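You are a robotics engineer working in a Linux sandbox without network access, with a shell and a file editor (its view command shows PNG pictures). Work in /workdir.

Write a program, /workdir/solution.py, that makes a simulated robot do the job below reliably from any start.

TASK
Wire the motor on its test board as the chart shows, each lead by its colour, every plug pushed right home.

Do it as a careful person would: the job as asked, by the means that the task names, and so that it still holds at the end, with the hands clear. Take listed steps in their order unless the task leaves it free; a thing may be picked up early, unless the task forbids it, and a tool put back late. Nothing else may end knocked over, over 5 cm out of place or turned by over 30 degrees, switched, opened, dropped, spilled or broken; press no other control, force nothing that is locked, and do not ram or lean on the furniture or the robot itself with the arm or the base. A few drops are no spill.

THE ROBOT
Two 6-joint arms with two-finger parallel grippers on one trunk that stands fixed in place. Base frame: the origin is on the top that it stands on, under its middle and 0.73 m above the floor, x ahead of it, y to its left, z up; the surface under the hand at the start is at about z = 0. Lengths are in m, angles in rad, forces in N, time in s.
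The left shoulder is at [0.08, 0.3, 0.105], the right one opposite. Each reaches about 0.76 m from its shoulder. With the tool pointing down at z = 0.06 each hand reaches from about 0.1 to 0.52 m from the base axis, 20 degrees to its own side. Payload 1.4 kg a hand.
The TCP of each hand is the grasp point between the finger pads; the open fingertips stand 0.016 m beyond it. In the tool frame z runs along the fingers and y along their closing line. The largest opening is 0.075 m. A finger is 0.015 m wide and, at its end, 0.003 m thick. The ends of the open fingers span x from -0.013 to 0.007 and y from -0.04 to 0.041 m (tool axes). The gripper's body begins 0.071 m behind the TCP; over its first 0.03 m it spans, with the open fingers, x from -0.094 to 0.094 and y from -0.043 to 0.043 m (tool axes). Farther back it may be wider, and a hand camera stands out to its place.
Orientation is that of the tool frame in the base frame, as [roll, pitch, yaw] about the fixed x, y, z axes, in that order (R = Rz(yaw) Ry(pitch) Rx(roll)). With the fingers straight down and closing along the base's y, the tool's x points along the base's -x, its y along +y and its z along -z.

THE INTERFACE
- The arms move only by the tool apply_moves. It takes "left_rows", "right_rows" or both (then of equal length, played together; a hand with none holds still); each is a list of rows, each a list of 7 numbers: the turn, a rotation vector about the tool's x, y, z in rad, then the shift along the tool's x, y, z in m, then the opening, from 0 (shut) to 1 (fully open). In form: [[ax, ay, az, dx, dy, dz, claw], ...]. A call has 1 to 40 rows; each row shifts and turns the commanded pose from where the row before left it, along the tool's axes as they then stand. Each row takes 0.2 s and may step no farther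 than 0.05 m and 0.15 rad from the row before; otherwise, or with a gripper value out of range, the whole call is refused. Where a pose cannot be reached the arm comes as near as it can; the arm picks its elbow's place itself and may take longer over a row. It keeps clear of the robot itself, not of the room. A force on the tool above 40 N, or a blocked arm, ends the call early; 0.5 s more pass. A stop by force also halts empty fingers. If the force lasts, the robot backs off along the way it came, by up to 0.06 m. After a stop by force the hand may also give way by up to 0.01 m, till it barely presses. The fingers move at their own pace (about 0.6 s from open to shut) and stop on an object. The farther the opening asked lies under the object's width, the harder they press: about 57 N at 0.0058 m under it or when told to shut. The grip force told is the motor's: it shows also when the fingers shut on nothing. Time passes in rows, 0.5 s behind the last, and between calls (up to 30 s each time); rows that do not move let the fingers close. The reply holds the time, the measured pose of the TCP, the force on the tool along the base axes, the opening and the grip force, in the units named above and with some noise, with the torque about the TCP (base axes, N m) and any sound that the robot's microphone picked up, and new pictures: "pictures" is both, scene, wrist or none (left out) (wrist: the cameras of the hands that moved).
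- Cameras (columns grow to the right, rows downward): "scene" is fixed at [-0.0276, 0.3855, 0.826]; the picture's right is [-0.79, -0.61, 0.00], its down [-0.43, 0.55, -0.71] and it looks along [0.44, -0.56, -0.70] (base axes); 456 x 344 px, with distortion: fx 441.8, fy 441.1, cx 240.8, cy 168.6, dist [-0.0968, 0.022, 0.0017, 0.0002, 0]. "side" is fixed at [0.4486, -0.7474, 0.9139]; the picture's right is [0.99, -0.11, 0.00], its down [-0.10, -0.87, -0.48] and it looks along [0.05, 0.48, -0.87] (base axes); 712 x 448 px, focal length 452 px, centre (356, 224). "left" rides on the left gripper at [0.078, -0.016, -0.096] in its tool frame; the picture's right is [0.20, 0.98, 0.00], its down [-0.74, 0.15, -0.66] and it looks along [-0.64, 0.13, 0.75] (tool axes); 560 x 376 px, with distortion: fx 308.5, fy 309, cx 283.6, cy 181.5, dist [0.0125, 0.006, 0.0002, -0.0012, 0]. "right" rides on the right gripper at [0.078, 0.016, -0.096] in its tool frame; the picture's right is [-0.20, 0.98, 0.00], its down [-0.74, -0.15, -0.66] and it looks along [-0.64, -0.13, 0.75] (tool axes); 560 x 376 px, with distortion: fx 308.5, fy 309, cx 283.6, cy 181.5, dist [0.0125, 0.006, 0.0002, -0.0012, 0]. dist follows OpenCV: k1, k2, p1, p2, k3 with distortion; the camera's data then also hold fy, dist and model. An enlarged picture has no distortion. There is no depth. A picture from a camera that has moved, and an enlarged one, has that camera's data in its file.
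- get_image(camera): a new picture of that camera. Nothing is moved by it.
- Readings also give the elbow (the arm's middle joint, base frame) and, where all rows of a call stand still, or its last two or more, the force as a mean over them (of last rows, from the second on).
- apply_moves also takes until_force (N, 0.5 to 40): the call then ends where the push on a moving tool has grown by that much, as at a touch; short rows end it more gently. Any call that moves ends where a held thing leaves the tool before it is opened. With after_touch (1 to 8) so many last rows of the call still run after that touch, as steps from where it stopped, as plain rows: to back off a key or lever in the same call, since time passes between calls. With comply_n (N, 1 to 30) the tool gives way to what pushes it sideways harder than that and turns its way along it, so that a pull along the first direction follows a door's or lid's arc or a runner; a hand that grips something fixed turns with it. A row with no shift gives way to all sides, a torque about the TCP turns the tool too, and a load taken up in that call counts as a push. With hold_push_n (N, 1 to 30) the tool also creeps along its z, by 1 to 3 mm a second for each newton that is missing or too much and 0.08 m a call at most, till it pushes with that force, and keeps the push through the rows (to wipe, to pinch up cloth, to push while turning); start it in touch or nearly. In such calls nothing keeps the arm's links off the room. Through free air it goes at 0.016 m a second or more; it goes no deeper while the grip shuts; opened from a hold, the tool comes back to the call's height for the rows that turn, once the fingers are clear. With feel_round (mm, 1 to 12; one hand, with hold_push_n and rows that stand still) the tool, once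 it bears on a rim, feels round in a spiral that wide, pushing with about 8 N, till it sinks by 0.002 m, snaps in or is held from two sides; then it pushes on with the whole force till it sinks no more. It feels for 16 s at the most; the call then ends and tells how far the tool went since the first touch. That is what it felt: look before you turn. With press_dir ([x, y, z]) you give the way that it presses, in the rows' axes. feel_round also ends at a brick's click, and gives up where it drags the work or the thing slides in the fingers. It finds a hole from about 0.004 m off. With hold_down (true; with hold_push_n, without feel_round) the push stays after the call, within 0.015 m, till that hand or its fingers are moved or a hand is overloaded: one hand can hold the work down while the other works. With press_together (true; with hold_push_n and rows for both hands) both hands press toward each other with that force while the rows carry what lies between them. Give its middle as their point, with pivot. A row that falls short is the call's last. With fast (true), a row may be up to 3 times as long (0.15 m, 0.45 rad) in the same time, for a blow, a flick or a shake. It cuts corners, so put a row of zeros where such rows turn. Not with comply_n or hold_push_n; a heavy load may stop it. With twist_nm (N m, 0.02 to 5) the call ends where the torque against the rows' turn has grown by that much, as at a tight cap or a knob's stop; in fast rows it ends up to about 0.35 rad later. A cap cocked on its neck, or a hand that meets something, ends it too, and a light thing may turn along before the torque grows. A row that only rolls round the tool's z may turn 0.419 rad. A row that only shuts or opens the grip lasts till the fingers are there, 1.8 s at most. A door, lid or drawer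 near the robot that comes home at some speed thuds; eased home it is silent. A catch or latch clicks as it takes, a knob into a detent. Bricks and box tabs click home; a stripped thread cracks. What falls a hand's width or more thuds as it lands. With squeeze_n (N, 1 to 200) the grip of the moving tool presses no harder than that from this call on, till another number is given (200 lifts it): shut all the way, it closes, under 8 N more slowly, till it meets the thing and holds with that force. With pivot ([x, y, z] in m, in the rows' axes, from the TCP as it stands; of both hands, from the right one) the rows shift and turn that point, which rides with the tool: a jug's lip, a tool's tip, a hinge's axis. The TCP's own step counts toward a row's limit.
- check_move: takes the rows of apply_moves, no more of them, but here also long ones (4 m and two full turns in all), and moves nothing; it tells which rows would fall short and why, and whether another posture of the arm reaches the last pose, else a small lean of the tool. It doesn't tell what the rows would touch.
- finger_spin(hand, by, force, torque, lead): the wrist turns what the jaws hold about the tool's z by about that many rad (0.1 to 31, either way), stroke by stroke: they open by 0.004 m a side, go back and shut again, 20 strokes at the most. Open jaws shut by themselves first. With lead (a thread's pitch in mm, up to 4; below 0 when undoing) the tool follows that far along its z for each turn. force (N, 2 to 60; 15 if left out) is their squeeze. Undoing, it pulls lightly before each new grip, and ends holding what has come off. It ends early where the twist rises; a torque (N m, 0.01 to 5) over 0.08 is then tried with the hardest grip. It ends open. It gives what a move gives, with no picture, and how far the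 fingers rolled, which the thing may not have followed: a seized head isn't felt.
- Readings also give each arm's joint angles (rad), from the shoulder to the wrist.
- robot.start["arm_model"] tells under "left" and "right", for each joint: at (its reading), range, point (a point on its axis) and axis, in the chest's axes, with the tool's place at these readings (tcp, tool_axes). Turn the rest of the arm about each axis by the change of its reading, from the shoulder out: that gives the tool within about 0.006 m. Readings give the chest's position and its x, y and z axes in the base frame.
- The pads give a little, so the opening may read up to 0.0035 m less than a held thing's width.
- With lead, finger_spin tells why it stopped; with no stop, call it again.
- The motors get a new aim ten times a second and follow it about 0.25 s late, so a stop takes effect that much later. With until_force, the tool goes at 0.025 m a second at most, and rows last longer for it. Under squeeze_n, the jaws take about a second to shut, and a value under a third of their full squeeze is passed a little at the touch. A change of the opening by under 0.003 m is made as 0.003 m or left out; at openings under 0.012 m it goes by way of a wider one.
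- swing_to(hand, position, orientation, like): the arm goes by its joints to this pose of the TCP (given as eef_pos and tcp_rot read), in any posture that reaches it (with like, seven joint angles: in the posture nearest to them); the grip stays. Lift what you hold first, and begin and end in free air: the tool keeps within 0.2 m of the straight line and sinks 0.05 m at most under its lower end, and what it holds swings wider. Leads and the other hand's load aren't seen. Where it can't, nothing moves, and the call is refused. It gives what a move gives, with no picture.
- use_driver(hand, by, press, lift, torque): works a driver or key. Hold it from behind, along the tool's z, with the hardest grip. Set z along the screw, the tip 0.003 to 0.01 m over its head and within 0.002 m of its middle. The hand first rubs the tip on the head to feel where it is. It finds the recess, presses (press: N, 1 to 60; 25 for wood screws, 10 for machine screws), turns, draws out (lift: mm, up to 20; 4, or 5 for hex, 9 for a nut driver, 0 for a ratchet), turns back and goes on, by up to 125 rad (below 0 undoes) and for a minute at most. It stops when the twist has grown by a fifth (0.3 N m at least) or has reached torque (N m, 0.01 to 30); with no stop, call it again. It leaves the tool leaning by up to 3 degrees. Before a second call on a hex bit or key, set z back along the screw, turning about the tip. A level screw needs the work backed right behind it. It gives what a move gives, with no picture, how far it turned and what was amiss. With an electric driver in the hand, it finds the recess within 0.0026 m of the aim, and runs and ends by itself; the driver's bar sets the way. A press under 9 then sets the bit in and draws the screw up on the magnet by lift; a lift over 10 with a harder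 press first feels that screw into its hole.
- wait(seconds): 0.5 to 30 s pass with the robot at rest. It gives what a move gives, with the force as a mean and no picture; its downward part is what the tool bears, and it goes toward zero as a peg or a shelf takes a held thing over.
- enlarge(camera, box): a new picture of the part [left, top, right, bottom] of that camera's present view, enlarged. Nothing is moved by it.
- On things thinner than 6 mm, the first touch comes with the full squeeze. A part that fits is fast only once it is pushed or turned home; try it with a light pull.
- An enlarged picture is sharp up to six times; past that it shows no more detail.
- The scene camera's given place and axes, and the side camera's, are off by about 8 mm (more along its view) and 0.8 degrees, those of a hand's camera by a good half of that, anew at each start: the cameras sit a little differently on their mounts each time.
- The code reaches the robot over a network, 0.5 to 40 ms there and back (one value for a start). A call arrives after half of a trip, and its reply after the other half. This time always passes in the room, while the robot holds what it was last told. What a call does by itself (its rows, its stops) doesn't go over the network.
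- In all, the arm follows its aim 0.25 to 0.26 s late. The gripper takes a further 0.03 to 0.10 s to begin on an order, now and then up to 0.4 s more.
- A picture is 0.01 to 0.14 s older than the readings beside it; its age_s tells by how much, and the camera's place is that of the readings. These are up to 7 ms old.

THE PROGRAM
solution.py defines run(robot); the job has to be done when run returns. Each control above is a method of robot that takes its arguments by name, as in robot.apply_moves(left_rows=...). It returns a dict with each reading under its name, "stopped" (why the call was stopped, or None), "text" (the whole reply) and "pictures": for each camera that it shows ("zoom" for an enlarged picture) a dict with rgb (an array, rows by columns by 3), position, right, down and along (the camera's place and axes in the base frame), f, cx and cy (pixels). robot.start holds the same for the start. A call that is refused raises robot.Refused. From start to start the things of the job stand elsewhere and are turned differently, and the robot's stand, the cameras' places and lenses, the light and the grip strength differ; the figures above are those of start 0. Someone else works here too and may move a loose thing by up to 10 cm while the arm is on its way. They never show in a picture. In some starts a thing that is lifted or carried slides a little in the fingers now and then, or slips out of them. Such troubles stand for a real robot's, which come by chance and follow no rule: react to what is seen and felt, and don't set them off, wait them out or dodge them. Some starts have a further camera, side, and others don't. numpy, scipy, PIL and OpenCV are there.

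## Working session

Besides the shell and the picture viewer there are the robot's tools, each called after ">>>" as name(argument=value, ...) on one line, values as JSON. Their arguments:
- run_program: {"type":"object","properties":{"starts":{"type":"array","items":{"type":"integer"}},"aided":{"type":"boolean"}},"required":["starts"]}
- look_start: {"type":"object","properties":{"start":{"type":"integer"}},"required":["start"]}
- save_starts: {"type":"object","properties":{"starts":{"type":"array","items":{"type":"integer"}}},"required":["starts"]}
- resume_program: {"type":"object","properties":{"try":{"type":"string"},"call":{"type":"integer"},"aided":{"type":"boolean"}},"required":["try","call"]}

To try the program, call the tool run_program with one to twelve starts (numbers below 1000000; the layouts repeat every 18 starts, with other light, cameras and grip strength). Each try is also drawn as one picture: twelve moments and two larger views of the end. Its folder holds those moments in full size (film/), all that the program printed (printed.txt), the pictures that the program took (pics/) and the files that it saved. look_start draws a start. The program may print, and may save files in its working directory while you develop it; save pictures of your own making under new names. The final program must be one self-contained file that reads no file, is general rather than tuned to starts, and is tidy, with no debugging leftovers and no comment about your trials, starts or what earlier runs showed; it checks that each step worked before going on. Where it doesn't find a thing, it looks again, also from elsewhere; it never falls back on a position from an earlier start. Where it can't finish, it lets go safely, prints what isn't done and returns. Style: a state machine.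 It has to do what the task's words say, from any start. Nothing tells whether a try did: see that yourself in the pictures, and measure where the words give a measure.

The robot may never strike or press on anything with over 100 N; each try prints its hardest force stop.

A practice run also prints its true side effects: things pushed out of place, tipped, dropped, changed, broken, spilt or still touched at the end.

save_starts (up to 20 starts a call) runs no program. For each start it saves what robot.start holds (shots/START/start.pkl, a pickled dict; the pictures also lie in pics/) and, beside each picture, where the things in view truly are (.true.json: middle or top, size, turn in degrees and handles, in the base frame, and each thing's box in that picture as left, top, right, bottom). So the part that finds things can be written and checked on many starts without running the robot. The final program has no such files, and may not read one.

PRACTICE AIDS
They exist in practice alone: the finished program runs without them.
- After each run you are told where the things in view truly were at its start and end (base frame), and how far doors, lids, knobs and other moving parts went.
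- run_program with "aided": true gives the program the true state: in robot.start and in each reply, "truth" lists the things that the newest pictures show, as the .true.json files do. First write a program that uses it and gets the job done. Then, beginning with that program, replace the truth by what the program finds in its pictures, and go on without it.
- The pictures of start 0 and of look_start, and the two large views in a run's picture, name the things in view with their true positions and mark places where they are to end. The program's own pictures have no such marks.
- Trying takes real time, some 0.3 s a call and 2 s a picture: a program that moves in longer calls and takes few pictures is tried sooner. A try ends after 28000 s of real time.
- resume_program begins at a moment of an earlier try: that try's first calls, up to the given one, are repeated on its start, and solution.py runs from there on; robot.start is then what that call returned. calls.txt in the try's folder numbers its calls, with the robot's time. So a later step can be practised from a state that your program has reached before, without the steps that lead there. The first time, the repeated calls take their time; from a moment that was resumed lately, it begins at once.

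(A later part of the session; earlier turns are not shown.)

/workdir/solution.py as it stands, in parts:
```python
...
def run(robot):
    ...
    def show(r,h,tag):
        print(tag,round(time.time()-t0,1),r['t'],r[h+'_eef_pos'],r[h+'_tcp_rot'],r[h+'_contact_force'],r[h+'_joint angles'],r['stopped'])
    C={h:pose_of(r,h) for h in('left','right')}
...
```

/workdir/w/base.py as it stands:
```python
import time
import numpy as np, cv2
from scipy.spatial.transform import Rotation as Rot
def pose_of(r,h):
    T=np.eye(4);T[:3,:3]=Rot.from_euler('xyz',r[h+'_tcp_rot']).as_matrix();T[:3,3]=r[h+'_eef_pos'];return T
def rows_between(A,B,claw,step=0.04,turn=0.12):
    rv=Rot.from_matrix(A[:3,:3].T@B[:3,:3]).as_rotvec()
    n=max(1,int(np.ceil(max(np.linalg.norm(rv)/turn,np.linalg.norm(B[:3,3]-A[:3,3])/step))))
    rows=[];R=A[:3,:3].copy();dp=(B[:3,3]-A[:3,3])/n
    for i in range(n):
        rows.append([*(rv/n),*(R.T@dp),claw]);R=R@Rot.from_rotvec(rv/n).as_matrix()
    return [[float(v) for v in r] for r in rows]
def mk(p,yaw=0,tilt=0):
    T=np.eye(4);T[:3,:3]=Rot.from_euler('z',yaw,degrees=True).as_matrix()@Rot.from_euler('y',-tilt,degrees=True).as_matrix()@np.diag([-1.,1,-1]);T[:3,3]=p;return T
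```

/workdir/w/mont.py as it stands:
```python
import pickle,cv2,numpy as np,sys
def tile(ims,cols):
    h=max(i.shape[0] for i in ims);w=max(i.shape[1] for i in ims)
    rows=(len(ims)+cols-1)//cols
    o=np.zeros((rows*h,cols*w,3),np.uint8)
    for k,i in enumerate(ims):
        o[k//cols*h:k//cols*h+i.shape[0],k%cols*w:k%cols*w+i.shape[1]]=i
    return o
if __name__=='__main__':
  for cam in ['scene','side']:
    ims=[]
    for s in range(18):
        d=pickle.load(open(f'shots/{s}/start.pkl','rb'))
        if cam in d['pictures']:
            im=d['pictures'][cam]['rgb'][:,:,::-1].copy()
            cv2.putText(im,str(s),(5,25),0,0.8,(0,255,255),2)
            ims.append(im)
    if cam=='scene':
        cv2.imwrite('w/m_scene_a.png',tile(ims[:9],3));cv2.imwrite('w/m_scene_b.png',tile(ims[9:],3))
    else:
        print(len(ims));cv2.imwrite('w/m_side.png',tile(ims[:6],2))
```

>>> run_program(starts=[2], aided=true)

```text
start 2: the program ran to its end; ended at 18 s after 14 calls; force stops 0; side effects: none; picture: runs/002_start2/film.png
truly, at the start (base frame, m): brown lead middle [0.399, -0.294, 0.002]; brown plug middle [0.405, -0.181, 0.006], turned -6.0 degrees; brown plug middle [0.418, -0.183, 0.006], turned 173.0 degrees; blue lead middle [0.151, -0.247, 0.002]; blue plug middle [0.144, -0.132, 0.006], turned -3.0 degrees; blue plug middle [0.18, -0.135, 0.006], turned -3.0 degrees; green lead middle [0.482, -0.227, 0.002]; green plug middle [0.485, -0.115, 0.006], turned 164.0 degrees; green plug middle [0.52, -0.116, 0.006], turned 165.0 degrees; red lead middle [0.381, -0.189, 0.004]; red plug middle [0.371, -0.085, 0.006], turned 11.0 degrees; red plug middle [0.406, -0.076, 0.006], turned -162.0 degrees; white lead middle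 [0.34, -0.169, 0.002]; white plug middle [0.279, -0.072, 0.006], turned 29.0 degrees; white plug middle [0.312, -0.058, 0.006], turned 26.0 degrees; wiring chart middle [0.539, 0.192, 0.133], turned -90.0 degrees
truly, at the end (base frame, m): brown lead middle [0.399, -0.294, 0.002]; brown plug middle [0.405, -0.181, 0.006], turned -6.0 degrees; brown plug middle [0.418, -0.183, 0.006], turned 173.0 degrees; blue lead middle [0.151, -0.247, 0.002]; blue plug middle [0.144, -0.132, 0.006], turned -3.0 degrees; blue plug middle [0.18, -0.135, 0.006], turned -3.0 degrees; green lead middle [0.482, -0.227, 0.002]; green plug middle [0.485, -0.115, 0.006], turned 164.0 degrees; green plug middle [0.52, -0.116, 0.006], turned 165.0 degrees; red lead middle [0.381, -0.189, 0.004]; red plug middle [0.371, -0.085, 0.006], turned 11.0 degrees; red plug middle [0.406, -0.076, 0.006], turned -162.0 degrees; white lead middle [0.34, -0.169, 0.002]; white plug middle [0.279, -0.072, 0.006], turned 29.0 degrees; white plug middle [0.312, -0.058, 0.006], turned 26.0 degrees; motor test board middle [0.269, 0.165, 0.048], turned -82.0 degrees
006], [0.401, -0.206, 0.006]], 'top_z': 0.006}, {'name': 'brown plug', 'centre': [0.405, -0.181, 0.006], 'size': [0.012, 0.012, 0.055], 'yaw': -6.0, 'tilt': 90, 'foot_top_z': [0.0, 0.012]}, {'name': 'brown plug', 'centre': [0.418, -0.183, 0.006], 'size': [0.012, 0.012, 0.055], 'yaw': 173.0, 'tilt': 90, 'foot_top_z': [0.0, 0.012]}, {'name': 'blue lead', 'centre': [0.151, -0.247, 0.002], 'corners': [[0.132, -0.323, 0.002], [0.158, -0.322, 0.002], [0.177, -0.161, 0.006], [0.142, -0.157, 0.006]], 'top_z': 0.006}, {'name': 'blue plug', 'centre': [0.144, -0.132, 0.006], 'size': [0.012, 0.012, 0.055], 'yaw': -3.0, 'tilt': 90, 'foot_top_z': [0.0, 0.012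]}, {'name': 'blue plug', 'centre': [0.18, -0.135, 0.006], 'size': [0.012, 0.012, 0.055], 'yaw': -3.0, 'tilt': 90, 'foot_top_z': [0.0, 0.012]}, {'name': 'green lead', 'centre': [0.482, -0.227, 0.002], 'corners': [[0.459, -0.3, 0.002], [0.485, -0.306, 0.002], [0.514, -0.14, 0.006], [0.48, -0.14, 0.006]], 'top_z': 0.006}, {'name': 'green plug', 'centre': [0.485, -0.115, 0.006], 'size': [0.012, 0.012, 0.055], 'yaw': 164.0, 'tilt': 90, 'foot_top_z': [0.0, 0.012]}, {'name': 'green plug', 'centre': [0.52, -0.116, 0.006], 'size': [0.012, 0.012, 0.055], 'yaw': 165.0, 'tilt': 90, 'foot_top_z': [0.0, 0.012]}, {'name': 'red lead', 'centre': [0.381, -0.189, 0.004], 'corners': [[0.354, -0.256, 0.004], [0.382, -0.262, 0.002], [0.412, -0.1, 0.006], [0.377, -0.11, 0.006]], 'top_z': 0.007}, {'name': 'red plug', 'centre': [0.371, -0.085, 0.006], 'size': [0.012, 0.012, 0.055], 'yaw': 11.0, 'tilt': 90, 'foot_top_z': [0.0, 0.012]}, {'name': 'red plug', 'centre': [0.406, -0.076, 0.006], 'size': [0.012, 0.012, 0.055], 'yaw': -162.0, 'tilt': 90, 'foot_top_z': [0.0, 0.012]}, {'name': 'white lead', 'centre': [0.34, -0.169, 0.002], 'corners': [[0.289, -0.095, 0.006], [0.356, -0.243, 0.002], [0.384, -0.233, 0.002], [0.322, -0.081, 0.006]], 'top_z': 0.006}, {'name': 'white plug', 'centre': [0.279, -0.072, 0.006], 'size': [0.012, 0.012, 0.055], 'yaw': 29.0, 'tilt': 90, 'foot_top_z': [0.0, 0.012]}, {'name': 'white plug', 'centre': [0.312, -0.058, 0.006], 'size': [0.012, 0.012, 0.055], 'yaw': 26.0, 'tilt': 90, 'foot_top_z': [0.0, 0.012]}, {'name': 'motor test board', 'centre': [0.269, 0.165, 0.048], 'size': [0.33, 0.23, 0.096], 'yaw': -82.0, 'tilt': 0, 'foot_top_z': [0.0, 0.096]}], 'pictures': {}}
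wait 7.7 17.6 [0.3578, -0.142, 0.1209] [3.128, -0.003, -2.108] [-0.8, -1.1, -0.8] [0.545, 0.414, 0.0, 1.342, 1.396, 1.56, -0.489] None
7.650164604187012
```

```bash
cd /workdir; ls; ls -R tries | head -60
```

```text
pics
runs
shots
solution.py
start0
wls: cannot access 'tries': No such file or directory
```

```bash
cd /workdir; ls runs/002_start2 runs/002_start2/*/; cut -c1-420 runs/002_start2/printed.txt | grep -v "^left_\|^right_\|^chest"; cat runs/002_start2/calls.txt | cut -c1-150
```

```text
runs/002_start2:
calls.txt
film
film.png
pics
printed.txt
solution.py

runs/002_start2/film/:
00_0s.png
01_0s.png
02_5s.png
03_5s.png
04_5s.png
05_12s.png
06_12s.png
07_18s.png
08_18s.png
09_18s.png
10_18s.png
11_18s.png

runs/002_start2/pics/:
000_left.json
000_left.png
000_right.json
000_right.png
000_scene.json
000_scene.png
000_side.json
000_side.png
001_zoom.json
001_zoom.png
004_zoom.json
004_zoom.png
005_left.json
005_left.png
008_zoom.json
008_zoom.png
010_left.json
010_left.png
011_zoom.json
011_zoom.png
012_right.json
012_right.png
014_zoom.json
014_zoom.png
1.79 times; it has an f, cx and cy of its own
{'position': array([0.0749, 0.8184, 0.4181]), 'right': array([-0.9681, -0.2506,  0.    ]), 'down': array([-0.0867,  0.3348, -0.9383]), 'along': array([ 0.2351, -0.9084, -0.3459]), 'f': 1102.9, 'cx': 638.0, 'cy': 222.2, 'age_s': 0.05} (448, 712, 3)
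go [0.33 0.29 0.16] 0.8 1.0 [0.3354, 0.2883, 0.1626] [-3.133, 0.024, 3.138] [-0.5, -0.6, 1.0] [0.033, 0.169, 0.0, 1.489, 1.459, 1.562, 0.03] None
still 1.1 2.1 [0.333, 0.2881, 0.1612] [-3.133, 0.014, 3.14] [0.3, 0.7, 0.9] [0.033, 0.169, 0.0, 1.497, 1.463, 1.562, 0.031] None
t: 2.1
left joints allow a turn about the tool's z of: [2.094, -2.094]
go [0.33 0.29 0.16] 2.6 5.5 [0.3312, 0.2872, 0.1587] [3.135, -0.005, -1.608] [1.4, -0.5, -0.1] [-0.115, 0.021, 0.0, 1.67, 1.457, 1.567, 1.417] None
go [0.33 0.29 0.16] 3.9 8.8 [0.3287, 0.2899, 0.1603] [-3.138, 0.003, -3.105] [-2.3, 0.4, -0.6] [0.026, 0.161, 0.0, 1.511, 1.466, 1.567, 0.063] None
go [0.27 0.17 0.16] 4.6 9.7 [0.3117, 0.2503, 0.1617] [-3.14, -0.058, 3.129] [-0.9, 0.1, 1.2] [0.162, 0.166, 0.0, 1.511, 1.52, 1.56, 0.15] None
2.00 times; it has an f, cx and cy of its own
{'position': array([0.2388, 0.2349, 0.2624]), 'right': array([-0.1932,  0.9811,  0.0094]), 'down': array([0.7763, 0.147 , 0.6129]), 'along': array([ 0.5999,  0.1257, -0.7901]), 'f': 618.1, 'cx': 286.6, 'cy': 262.4, 'age_s': 0.048} (375, 560, 3)
go [ 0.36 -0.14  0.12] 6.0 12.0 [0.3567, -0.1417, 0.1204] [3.122, -0.005, -2.119] [-1.5, -1.0, 0.2] [0.543, 0.414, 0.0, 1.346, 1.396, 1.557, -0.48] None
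{'stopped': None, 'text': 'right hand would fall short: row 1, 2 (row 1: joint 4 at its end (1 is at the shoulder); short by 0.0 m and 0.681 rad; no clear posture reaches the last pose from here)', 'right hand would fall short': 'row 1, 2 (row 1: joint 4 at its end (1 is at the shoulder); short by 0.0 m and 0.681 rad; no clear posture reaches the last pose from here)', 'truth': [{'name': 'brown lead', 'centre': [0.39
wait 7.7 17.6 [0.3578, -0.142, 0.1209] [3.128, -0.003, -2.108] [-0.8, -1.1, -0.8] [0.545, 0.414, 0.0, 1.342, 1.396, 1.56, -0.489] None
7.650164604187012
1 0.1 s enlarge
2 1.0 s apply_moves
3 2.1 s apply_moves
4 2.1 s enlarge
5 2.1 s get_image
6 5.5 s apply_moves
7 5.5 s enlarge
8 8.8 s apply_moves
9 9.7 s apply_moves
10 9.7 s enlarge
11 12.0 s apply_moves
12 12.0 s enlarge
13 12.1 s check_move
14 17.6 s wait
```

```bash
cd /workdir; cat > w/t.py <<'E'
import sys,cv2
sys.path.insert(0,'/workdir/w')
from mont import tile
# usage: t.py out cols scale files...
ims=[cv2.imread(f) for f in sys.argv[4:]]
s=float(sys.argv[3])
ims=[cv2.resize(i,None,fx=s,fy=s,interpolation=cv2.INTER_AREA if s<1 else cv2.INTER_CUBIC) for i in ims]
cv2.imwrite(sys.argv[1],tile(ims,int(sys.argv[2])))
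E
P=runs/002_start2/pics; python3 - <<'E'
import cv2,numpy as np,sys
sys.path.insert(0,'w')
from mont import tile
P='runs/002_start2/pics/'
ims=[(255*(cv2.imread(P+n+'_zoom.png')/255.)**0.6).astype('uint8') for n in['001','004','008']]
cv2.imwrite('w/a.png',tile(ims,2))
E
python3 w/t.py w/b.png 2 1.2 $P/010_left.png $P/011_zoom.png $P/012_right.png $P/014_zoom.png $P/005_left.png
```

```text
(no output)
```

View /workdir/w/a.png

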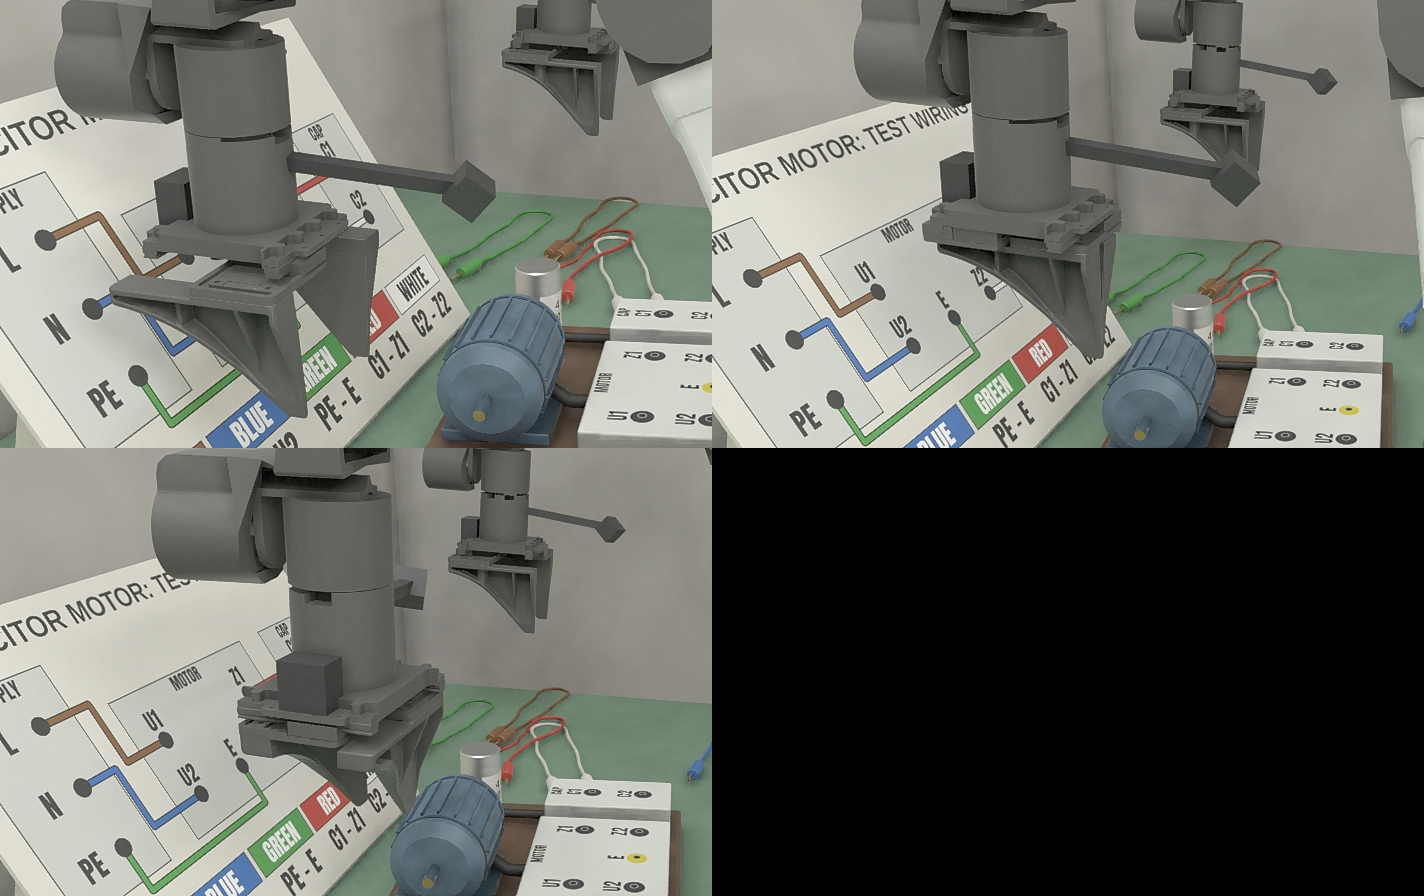

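View /workdir/w/b.png

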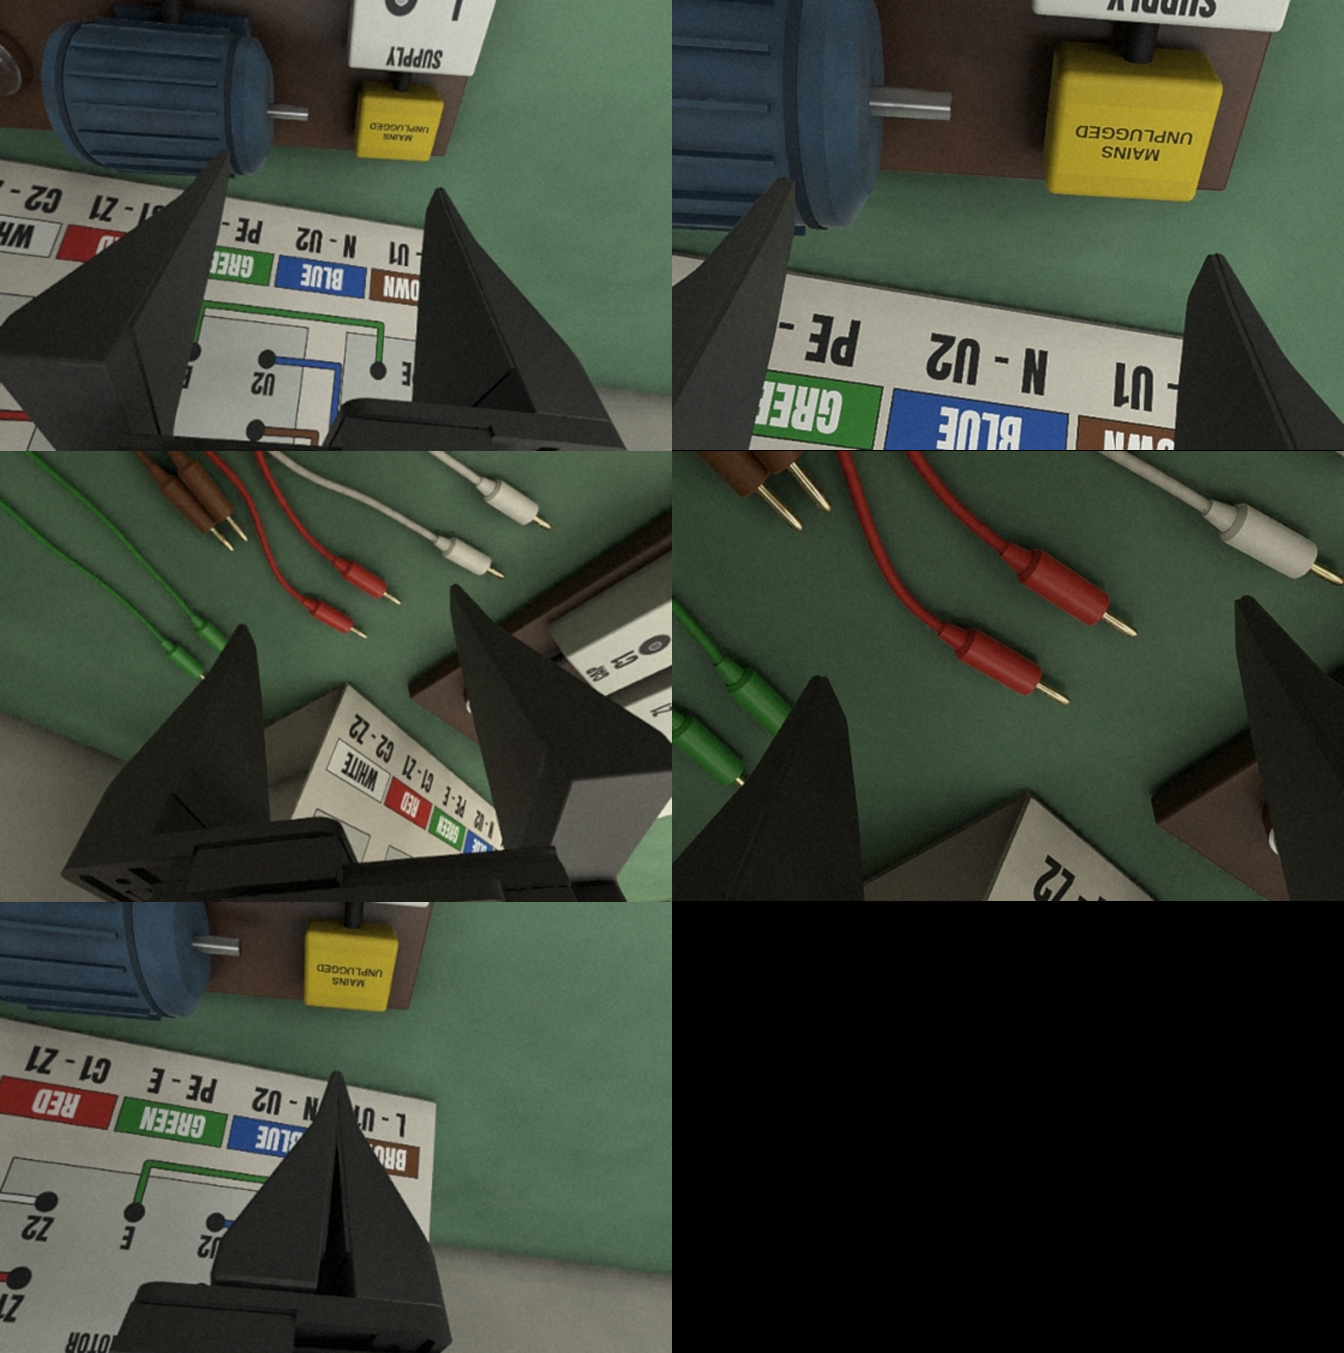

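```bash
cd /workdir; cat > w/kin.py <<'E'
import numpy as np, cv2
from scipy.spatial.transform import Rotation as Rot
def rotv(v):
    return cv2.Rodrigues(np.asarray(v,float))[0]
def logr(R):
    return Rot.from_matrix(R).as_rotvec()
class Chain:
    USED=[0,1,3,4,5,6]
    def __init__(s,model,chest):
        u=s.USED
        s.at=np.array(model['at'])[u];rg=np.array(model['range'])[u];s.lo,s.hi=rg[:,0],rg[:,1]
        s.pt=np.array(model['point'])[u]+chest
        s.ax=np.array(model['axis'])[u];s.ax/=np.linalg.norm(s.ax,axis=1)[:,None]
        s.T0=np.eye(4);s.T0[:3,:3]=Rot.from_matrix(np.array(model['tool_axes']).T).as_matrix();s.T0[:3,3]=np.array(model['tcp'])+chest
    def frames(s,q):
        T=np.eye(4);P=[];A=[]
        for i in range(6):
            P.append(T[:3,:3]@s.pt[i]+T[:3,3]);A.append(T[:3,:3]@s.ax[i])
            M=np.eye(4);M[:3,:3]=rotv(s.ax[i]*(q[i]-s.at[i]));M[:3,3]=s.pt[i]-M[:3,:3]@s.pt[i]
            T=T@M
        return T@s.T0,np.array(P),np.array(A)
    def fk(s,q): return s.frames(q)[0]
    def ik(s,G,q,margin=0.0,it=40):
        q=np.array(q,float)
        for k in range(it):
            T,P,A=s.frames(q)
            e=np.r_[G[:3,3]-T[:3,3],0.2*logr(G[:3,:3]@T[:3,:3].T)]
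            if np.linalg.norm(e)<1e-4:break
            J=np.vstack([np.cross(A,T[:3,3]-P).T,0.2*A.T])
            d=np.linalg.solve(J.T@J+1e-4*np.eye(6),J.T@e)
            d*=min(1,0.5/np.abs(d).max())
            q=np.clip(q+d,s.lo+margin,s.hi-margin)
        return q,np.linalg.norm(e)
E
cat > w/k1.py <<'E'
import sys,pickle;sys.path.insert(0,'w')
from kin import *;from base import mk
np.set_printoptions(precision=3,suppress=True,linewidth=150)
d=pickle.load(open('shots/2/start.pkl','rb'))
c=Chain(d['arm_model']['right'],np.array(d['chest position']))
print(c.fk(np.array([0.545, 0.414, 1.342, 1.396, 1.56, -0.489])))
print(c.frames(np.array([0,0,np.pi/2,0,np.pi/2,0])))
# max tilt by azimuth relative to radial, camera under (s=-1 pickup) / on top
for z in (0.012,0.07):
  for r in (0.15,0.2,0.3,0.4,0.5,0.6,0.68):
    for sgn in (1,-1):
        out=[]
        for az in range(0,181,30):
            ok=[]
            for t in range(0,71,5):
                G=mk([0.06+r,-0.3,z],az if sgn>0 else az-180,t*sgn)
                e=min(c.ik(G,q0,0.04)[1] for q0 in (c.at,c.at+[0,0,0,-.5,0,-1.5],c.at+[0,0,0,-.5,0,1.5]))
                if e<1e-3:ok.append(t)
            out.append(f'{az}:{min(ok)}-{max(ok)}' if ok else f'{az}:-')
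        print(z,r,'camunder' if sgn>0 else 'camtop  ',' '.join(f'{o:10s}' for o in out))
E
time python3 w/k1.py
```

```text
[[-0.511 -0.859 -0.014  0.358]
 [-0.859  0.511  0.004 -0.142]
 [ 0.004  0.014 -1.     0.12 ]
 [ 0.     0.     0.     1.   ]]
(array([[ 0.   ,  0.   ,  1.   ,  0.565],
       [-0.   ,  1.   , -0.   , -0.3  ],
       [-1.   , -0.   ,  0.   ,  0.385],
       [ 0.   ,  0.   ,  0.   ,  1.   ]]), array([[ 0.06 , -0.3  ,  0.064],
       [ 0.08 , -0.3  ,  0.105],
       [ 0.08 , -0.3  ,  0.369],
       [ 0.325, -0.3  ,  0.429],
       [ 0.399, -0.3  ,  0.468],
       [ 0.434, -0.3  ,  0.429]]), array([[ 0.,  0.,  1.],
       [ 0.,  1.,  0.],
       [ 0.,  1.,  0.],
       [ 0.,  1., -0.],
       [ 0., -0., -1.],
       [ 1., -0.,  0.]]))
0.012 0.15 camunder 0:0-45     30:0-70    60:0-55    90:0-35    120:0-10   150:-      180:-     
0.012 0.15 camtop   0:-        30:20-70   60:0-70    90:0-70    120:0-70   150:0-60   180:0-55  
0.012 0.2 camunder 0:0-50     30:0-60    60:0-65    90:0-40    120:0-5    150:-      180:-     
0.012 0.2 camtop   0:-        30:40-40   60:0-70    90:0-70    120:0-60   150:0-50   180:0-45  
0.012 0.3 camunder 0:0-60     30:0-70    60:0-70    90:0-45    120:0-5    150:-      180:-     
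0.012 0.3 camtop   0:-        30:-       60:0-70    90:0-70    120:0-45   150:0-30   180:0-25  
0.012 0.4 camunder 0:0-70     30:0-70    60:0-70    90:0-55    120:0-0    150:-      180:-     
0.012 0.4 camtop   0:-        30:-       60:0-70    90:0-60    120:0-25   150:0-10   180:0-10  
0.012 0.5 camunder 0:10-70    30:10-70   60:5-70    90:0-30    120:0-0    150:-      180:-     
0.012 0.5 camtop   0:-        30:-       60:0-65    90:0-20    120:-      150:-      180:-     
0.012 0.6 camunder 0:30-70    30:35-70   60:55-70   90:-       120:-      150:-      180:-     
0.012 0.6 camtop   0:-        30:-       60:40-55   90:-       120:-      150:-      180:-     
0.012 0.68 camunder 0:50-70    30:55-70   60:-       90:-       120:-      150:-      180:-     
0.012 0.68 camtop   0:-        30:-       60:-       90:-       120:-      150:-      180:-     
0.07 0.15 camunder 0:0-55     30:0-70    60:0-55    90:0-35    120:0-10   150:-      180:-     
0.07 0.15 camtop   0:-        30:20-70   60:0-70    90:0-70    120:0-50   150:0-40   180:0-35  
0.07 0.2 camunder 0:0-65     30:0-70    60:0-65    90:0-40    120:0-5    150:-      180:-     
0.07 0.2 camtop   0:-        30:40-65   60:0-70    90:0-70    120:0-45   150:0-30   180:0-30  
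0.07 0.3 camunder 0:0-70     30:0-70    60:0-70    90:0-45    120:0-5    150:-      180:-     
0.07 0.3 camtop   0:-        30:-       60:0-70    90:0-60    120:0-30   150:0-20   180:0-15  
0.07 0.4 camunder 0:0-70     30:0-70    60:0-70    90:0-50    120:0-0    150:-      180:-     
0.07 0.4 camtop   0:-        30:-       60:0-70    90:0-50    120:0-10   150:0-5    180:0-0   
0.07 0.5 camunder 0:15-70    30:15-70   60:20-70   90:-       120:-      150:-      180:-     
0.07 0.5 camtop   0:-        30:-       60:5-65    90:-       120:-      150:-      180:-     
0.07 0.6 camunder 0:35-70    30:40-70   60:60-70   90:-       120:-      150:-      180:-     
0.07 0.6 camtop   0:-        30:-       60:45-55   90:-       120:-      150:-      180:-     
0.07 0.68 camunder 0:55-70    30:60-70   60:-       90:-       120:-      150:-      180:-     
0.07 0.68 camtop   0:-        30:-       60:-       90:-       120:-      150:-      180:-     
real	1m3.227s
user	1m3.075s
sys	0m0.133s
```

```bash
cd /workdir; cat w/base.py > solution.py; cat >> solution.py <<'E'
import pickle
def run(robot):
    r=robot.start
    log=[]
    C={h:pose_of(r,h) for h in('left','right')}
    def go(h,T,claw=1,**k):
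        rows=rows_between(C[h],T,claw)+[[0,0,0,0,0,0,claw]]*3;C[h]=T
        r=robot.apply_moves(**{h+'_rows':rows},**k);r['cmd']=T;r['hand']=h
        if 'pictures' in k: log.append(r)
        return r
    go('left',mk([0.25,0.33,0.2],0,10))
    go('left',mk([0.15,0.55,0.2],70,10))
    go('right',mk([0.30,-0.1,0.2],40,10))
    for p,yaw,t in [([0.24,0.08,0.2],60,15),([0.24,0.12,0.17],70,25),([0.22,0.12,0.15],30,25),([0.26,0.12,0.15],100,25),([0.22,0.2,0.15],70,40),([0.22,0.1,0.12],70,50),([0.25,0.06,0.13],0,10),([0.25,0.03,0.13],0,0),([0.25,0.03,0.13],60,0),([0.25,0.03,0.13],130,0),([0.22,0.0,0.2],70,0),([0.24,0.08,0.2],60,15)]:
        go('right',mk(p,yaw,t),pictures='wrist')
    go('right',mk([0.3,-0.25,0.2],0,0))
    go('left',mk([0.25,0.33,0.2],0,10))
    for p,yaw,t in [([0.26,0.2,0.18],-20,0),([0.26,0.16,0.14],-40,0),([0.26,0.14,0.2],-80,0),([0.24,0.14,0.13],-80,0),([0.24,0.14,0.13],-120,0),([0.24,0.1,0.13],-60,20),([0.24,0.1,0.13],0,20),([0.24,0.2,0.12],0,0),([0.24,0.25,0.12],40,0),([0.26,0.2,0.18],-20,0)]:
        go('left',mk(p,yaw,t),pictures='wrist')
    pickle.dump(log,open('log.pkl','wb'))
E
```

```text
(no output)
```

>>> run_program(starts=[2])

```text
start 2: the program ran to its end; ended at 62 s after 27 calls; force stops 0; side effects: none; picture: runs/003_start2/film.png
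truly, at the start (base frame, m): brown lead middle [0.399, -0.294, 0.002]; brown plug middle [0.405, -0.181, 0.006], turned -6.0 degrees; brown plug middle [0.418, -0.183, 0.006], turned 173.0 degrees; blue lead middle [0.151, -0.247, 0.002]; blue plug middle [0.144, -0.132, 0.006], turned -3.0 degrees; blue plug middle [0.18, -0.135, 0.006], turned -3.0 degrees; green lead middle [0.482, -0.227, 0.002]; green plug middle [0.485, -0.115, 0.006], turned 164.0 degrees; green plug middle [0.52, -0.116, 0.006], turned 165.0 degrees; red lead middle [0.381, -0.189, 0.004]; red plug middle [0.371, -0.085, 0.006], turned 11.0 degrees; red plug middle [0.406, -0.076, 0.006], turned -162.0 degrees; white lead middle [0.34, -0.169, 0.002]; white plug middle [0.279, -0.072, 0.006], turned 29.0 degrees; white plug middle [0.312, -0.058, 0.006], turned 26.0 degrees; wiring chart middle [0.539, 0.192, 0.133], turned -90.0 degrees
truly, at the end (base frame, m): brown lead middle [0.399, -0.294, 0.002]; brown plug middle [0.405, -0.181, 0.006], turned -6.0 degrees; brown plug middle [0.418, -0.183, 0.006], turned 173.0 degrees; blue lead middle [0.151, -0.247, 0.002]; blue plug middle [0.144, -0.132, 0.006], turned -3.0 degrees; blue plug middle [0.18, -0.135, 0.006], turned -3.0 degrees; green lead middle [0.482, -0.227, 0.002]; green plug middle [0.485, -0.115, 0.006], turned 164.0 degrees; green plug middle [0.52, -0.116, 0.006], turned 165.0 degrees; red lead middle [0.381, -0.189, 0.004]; red plug middle [0.371, -0.085, 0.006], turned 11.0 degrees; red plug middle [0.406, -0.076, 0.006], turned -162.0 degrees; white lead middle [0.34, -0.169, 0.002]; white plug middle [0.279, -0.072, 0.006], turned 29.0 degrees; white plug middle [0.312, -0.058, 0.006], turned 26.0 degrees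; motor test board middle [0.269, 0.165, 0.048], turned -82.0 degrees
```

```bash
cd /workdir; D=$(ls -d runs/* | tail -1); ls $D; python3 - <<E
import pickle,sys,cv2,numpy as np
sys.path.insert(0,'w')
from mont import tile
from base import *
np.set_printoptions(precision=1,suppress=True,linewidth=150)
L=pickle.load(open('$D/log.pkl','rb'))
ims=[]
for k,r in enumerate(L):
    h=r['hand'];T=pose_of(r,h)
    print(k,h,(T[:3,3]-r['cmd'][:3,3])*1000,Rot.from_matrix(T[:3,:3]@r['cmd'][:3,:3].T).as_rotvec(degrees=True),r['stopped'],r[h+'_contact_force'])
    im=cv2.resize(r['pictures'][h]['rgb'][:,:,::-1],None,fx=.6,fy=.6,interpolation=cv2.INTER_AREA);cv2.putText(im,str(k),(5,25),0,0.8,(0,255,255),2);ims.append(im)
cv2.imwrite('w/a.png',tile(ims,5))
E
```

```text
calls.txt
film
film.png
log.pkl
pics
printed.txt
solution.py
0 right [  5.7 -17.8  -2.1] [ 0.8  0.3 -1.5] None [-0.1, -1.7, -1.2]
1 right [ 10.5 -19.9  -6.9] [-1.6  0.4 -3.2] None [1.0, 1.2, 1.0]
2 right [  8.2 -16.3   0.9] [ 0.8  0.3 -1.6] None [-0.1, 0.5, -0.3]
3 right [  5.  -20.4   2.2] [ 0.3 -0.5 -2.5] None [-1.5, -2.2, -0.7]
4 right [  9.  -16.6  -9.6] [-1.3  0.6 -1.3] None [1.3, 1.7, 1.1]
5 right [  8.3 -16.7  -5.9] [-1.1  0.6 -2.2] None [-0.7, 0.0, 0.1]
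6 right [  2.4 -20.    0.9] [ 0.1 -0.7 -1. ] None [-0.6, -1.6, -0.2]
7 right [  8.6 -15.   -3.5] [ 0.5 -1.  -2.3] None [1.4, 1.4, 0.8]
8 right [  5.6 -19.5   1.6] [ 0.3 -0.7 -2.8] None [-0.5, -0.2, -1.3]
9 right [  7.  -19.7  -6.5] [-1.5  0.2 -2.9] None [1.3, 2.4, 0.2]
10 right [ 23.    0.2 -56.9] [-1.2  0.7 36.1] None [0.1, 0.0, -1.0]
11 right [-28.6 -10.2 -40.6] [-0.7 -0.3 35. ] None [-0.2, -1.3, -1.2]
12 left [-0.8 13.6  0.4] [-0.6 -1.   1.3] None [0.1, 1.7, -0.5]
13 left [-0.1 10.4  4. ] [-0.8 -1.4  2.4] None [-0.6, -0.1, 0.9]
14 left [ -1.1  17.2 -18.2] [-1.1 -1.2 13. ] None [-0.6, 0.7, -1.2]
15 left [  2.4  11.6 -20.7] [ 0.2 -0.2 11.5] None [1.9, -0.4, -1.3]
16 left [  4.    7.9 -17.8] [-0.6 -0.9 12.7] None [1.3, -1.2, 0.6]
17 left [  9.5   8.6 -16.9] [-0.2 -0.4 10.6] None [2.0, 0.0, 0.1]
18 left [  9.6  12.8 -17.1] [-0.8 -0.8 11.4] None [0.0, 0.9, -0.6]
19 left [ -6.2   9.3 -18.1] [-0.1 -1.7 12.1] None [0.9, 0.1, -0.1]
20 left [-14.4   9.1 -17.5] [ 0.  -1.8 11.1] None [0.9, -0.8, 0.4]
21 left [-12.   13.9 -16.4] [-0.7 -1.5 12.6] None [-1.2, 0.4, -1.1]
```

View /workdir/w/a.png

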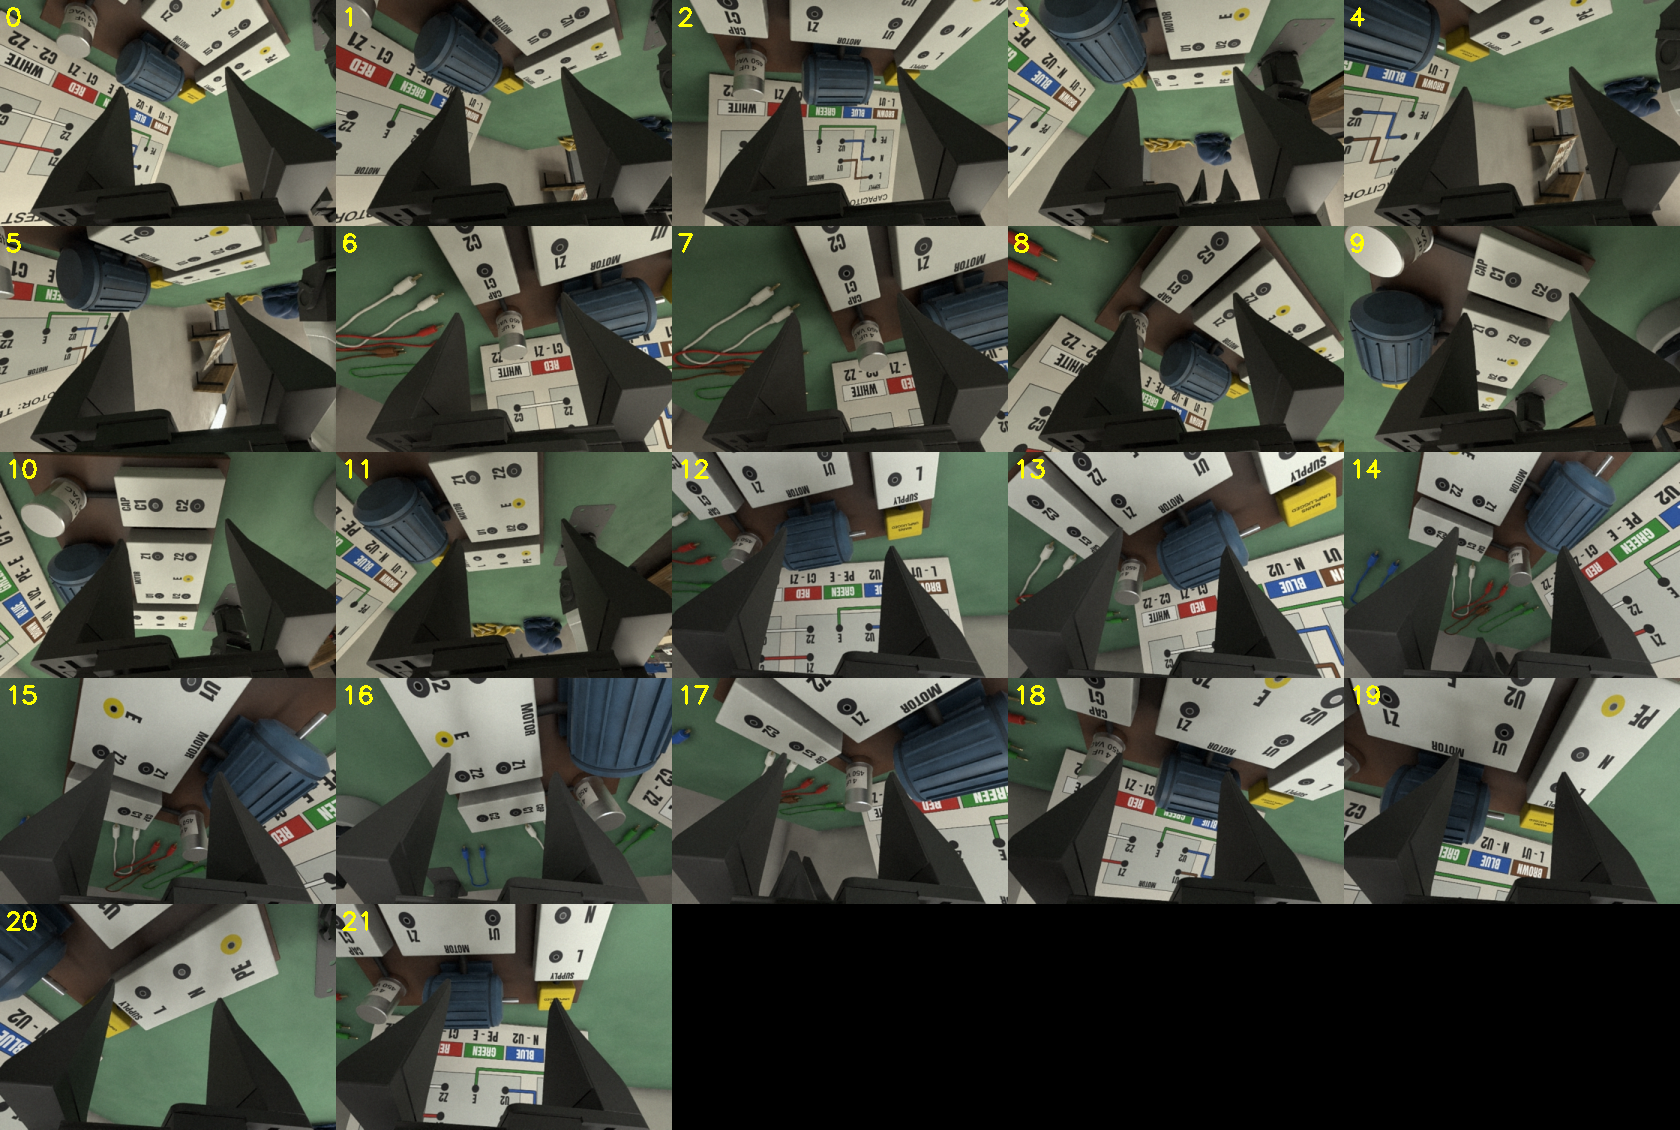

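```bash
cd /workdir; cat w/base.py > solution.py; cat >> solution.py <<'E'
import pickle
def run(robot):
    r=robot.start
    log=[]
    C={h:pose_of(r,h) for h in('left','right')}
    def go(h,T,claw=1,**k):
        rows=rows_between(C[h],T,claw)+[[0,0,0,0,0,0,claw]]*3;C[h]=T
        r=robot.apply_moves(**{h+'_rows':rows},**k);r['cmd']=T;r['hand']=h
        if 'pictures' in k: log.append(r)
        return r
    def zoom(cam,pt,half):
        p=r['pictures'][cam];v=np.array(pt)-p['position'];z=v@p['along']
        u,w=p['cx']+p['f']*(v@p['right'])/z,p['cy']+p['f']*(v@p['down'])/z;h=p['f']*half/z
        a=p['rgb'].shape[0]/p['rgb'].shape[1]
        q=robot.enlarge(camera=cam,box=[int(u-h),int(w-h*a),int(u+h),int(w+h*a)]);log.append(q)
    go('left',mk([0.3,0.45,0.14],30,10))
    zoom('scene',[0.292,0.136,0.03],0.2)
    zoom('side',[0.292,0.136,0.03],0.22)
    zoom('scene',[0.25,0.22,0.03],0.09)
    zoom('scene',[0.25,0.05,0.03],0.09)
    go('right',mk([0.245,-0.1,0.06],0,0),pictures='wrist')
    log.append(robot.enlarge(camera='right',box=[140,20,420,208]))
    go('right',mk([0.245,-0.1,0.06],90,0),pictures='wrist')
    go('right',mk([0.245,-0.1,0.06],90,40),pictures='wrist')
    pickle.dump(log,open('log.pkl','wb'))
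E
```

```text
(no output)
```

>>> run_program(starts=[13])

```text
start 13: the program ran to its end; ended at 11 s after 9 calls; force stops 0; side effects: none; picture: runs/004_start13/film.png
truly, at the start (base frame, m): brown lead middle [0.406, -0.268, 0.002]; brown plug middle [0.396, -0.154, 0.006], turned 2.0 degrees; brown plug middle [0.432, -0.157, 0.006], turned -2.0 degrees; blue lead middle [0.194, -0.201, 0.003]; blue plug middle [0.134, -0.103, 0.006], turned 23.0 degrees; blue plug middle [0.167, -0.09, 0.006], turned 21.0 degrees; green lead middle [0.532, -0.261, 0.002]; green plug middle [0.486, -0.156, 0.006], turned 21.0 degrees; green plug middle [0.52, -0.147, 0.006], turned 17.0 degrees; red lead middle [0.359, -0.196, 0.002]; red plug middle [0.343, -0.082, 0.006], turned 62.0 degrees; red plug middle [0.379, -0.083, 0.006], turned 173.0 degrees; white lead middle [0.239, -0.214, 0.003]; white plug middle [0.227, -0.1, 0.006], turned 1.0 degrees; white plug middle [0.262, -0.102, 0.006], turned -3.0 degrees; motor test board middle [0.292, 0.136, 0.048], turned -90.0 degrees
truly, at the end (base frame, m): brown lead middle [0.406, -0.268, 0.002]; brown plug middle [0.396, -0.154, 0.006], turned 2.0 degrees; brown plug middle [0.432, -0.157, 0.006], turned -2.0 degrees; blue lead middle [0.194, -0.201, 0.003]; blue plug middle [0.134, -0.103, 0.006], turned 23.0 degrees; blue plug middle [0.167, -0.09, 0.006], turned 21.0 degrees; green lead middle [0.532, -0.261, 0.002]; green plug middle [0.486, -0.156, 0.006], turned 21.0 degrees; green plug middle [0.52, -0.147, 0.006], turned 17.0 degrees; red lead middle [0.359, -0.196, 0.002]; red plug middle [0.343, -0.082, 0.006], turned 62.0 degrees; red plug middle [0.379, -0.083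, 0.006], turned 173.0 degrees; white lead middle [0.239, -0.214, 0.003]; white plug middle [0.227, -0.1, 0.006], turned 1.0 degrees; white plug middle [0.262, -0.102, 0.006], turned -3.0 degrees; motor test board middle [0.292, 0.136, 0.048], turned -90.0 degrees
```

```bash
cd /workdir; D=$(ls -d runs/* | tail -1); ls $D/pics/*.png; python3 w/t.py w/a.png 3 1.0 $(ls $D/pics/*.png | tail -8)
```

```text
runs/004_start13/pics/000_left.png
runs/004_start13/pics/000_right.png
runs/004_start13/pics/000_scene.png
runs/004_start13/pics/000_side.png
runs/004_start13/pics/002_zoom.png
runs/004_start13/pics/003_zoom.png
runs/004_start13/pics/004_zoom.png
runs/004_start13/pics/005_zoom.png
runs/004_start13/pics/006_right.png
runs/004_start13/pics/007_zoom.png
runs/004_start13/pics/008_right.png
runs/004_start13/pics/010_right.png
```

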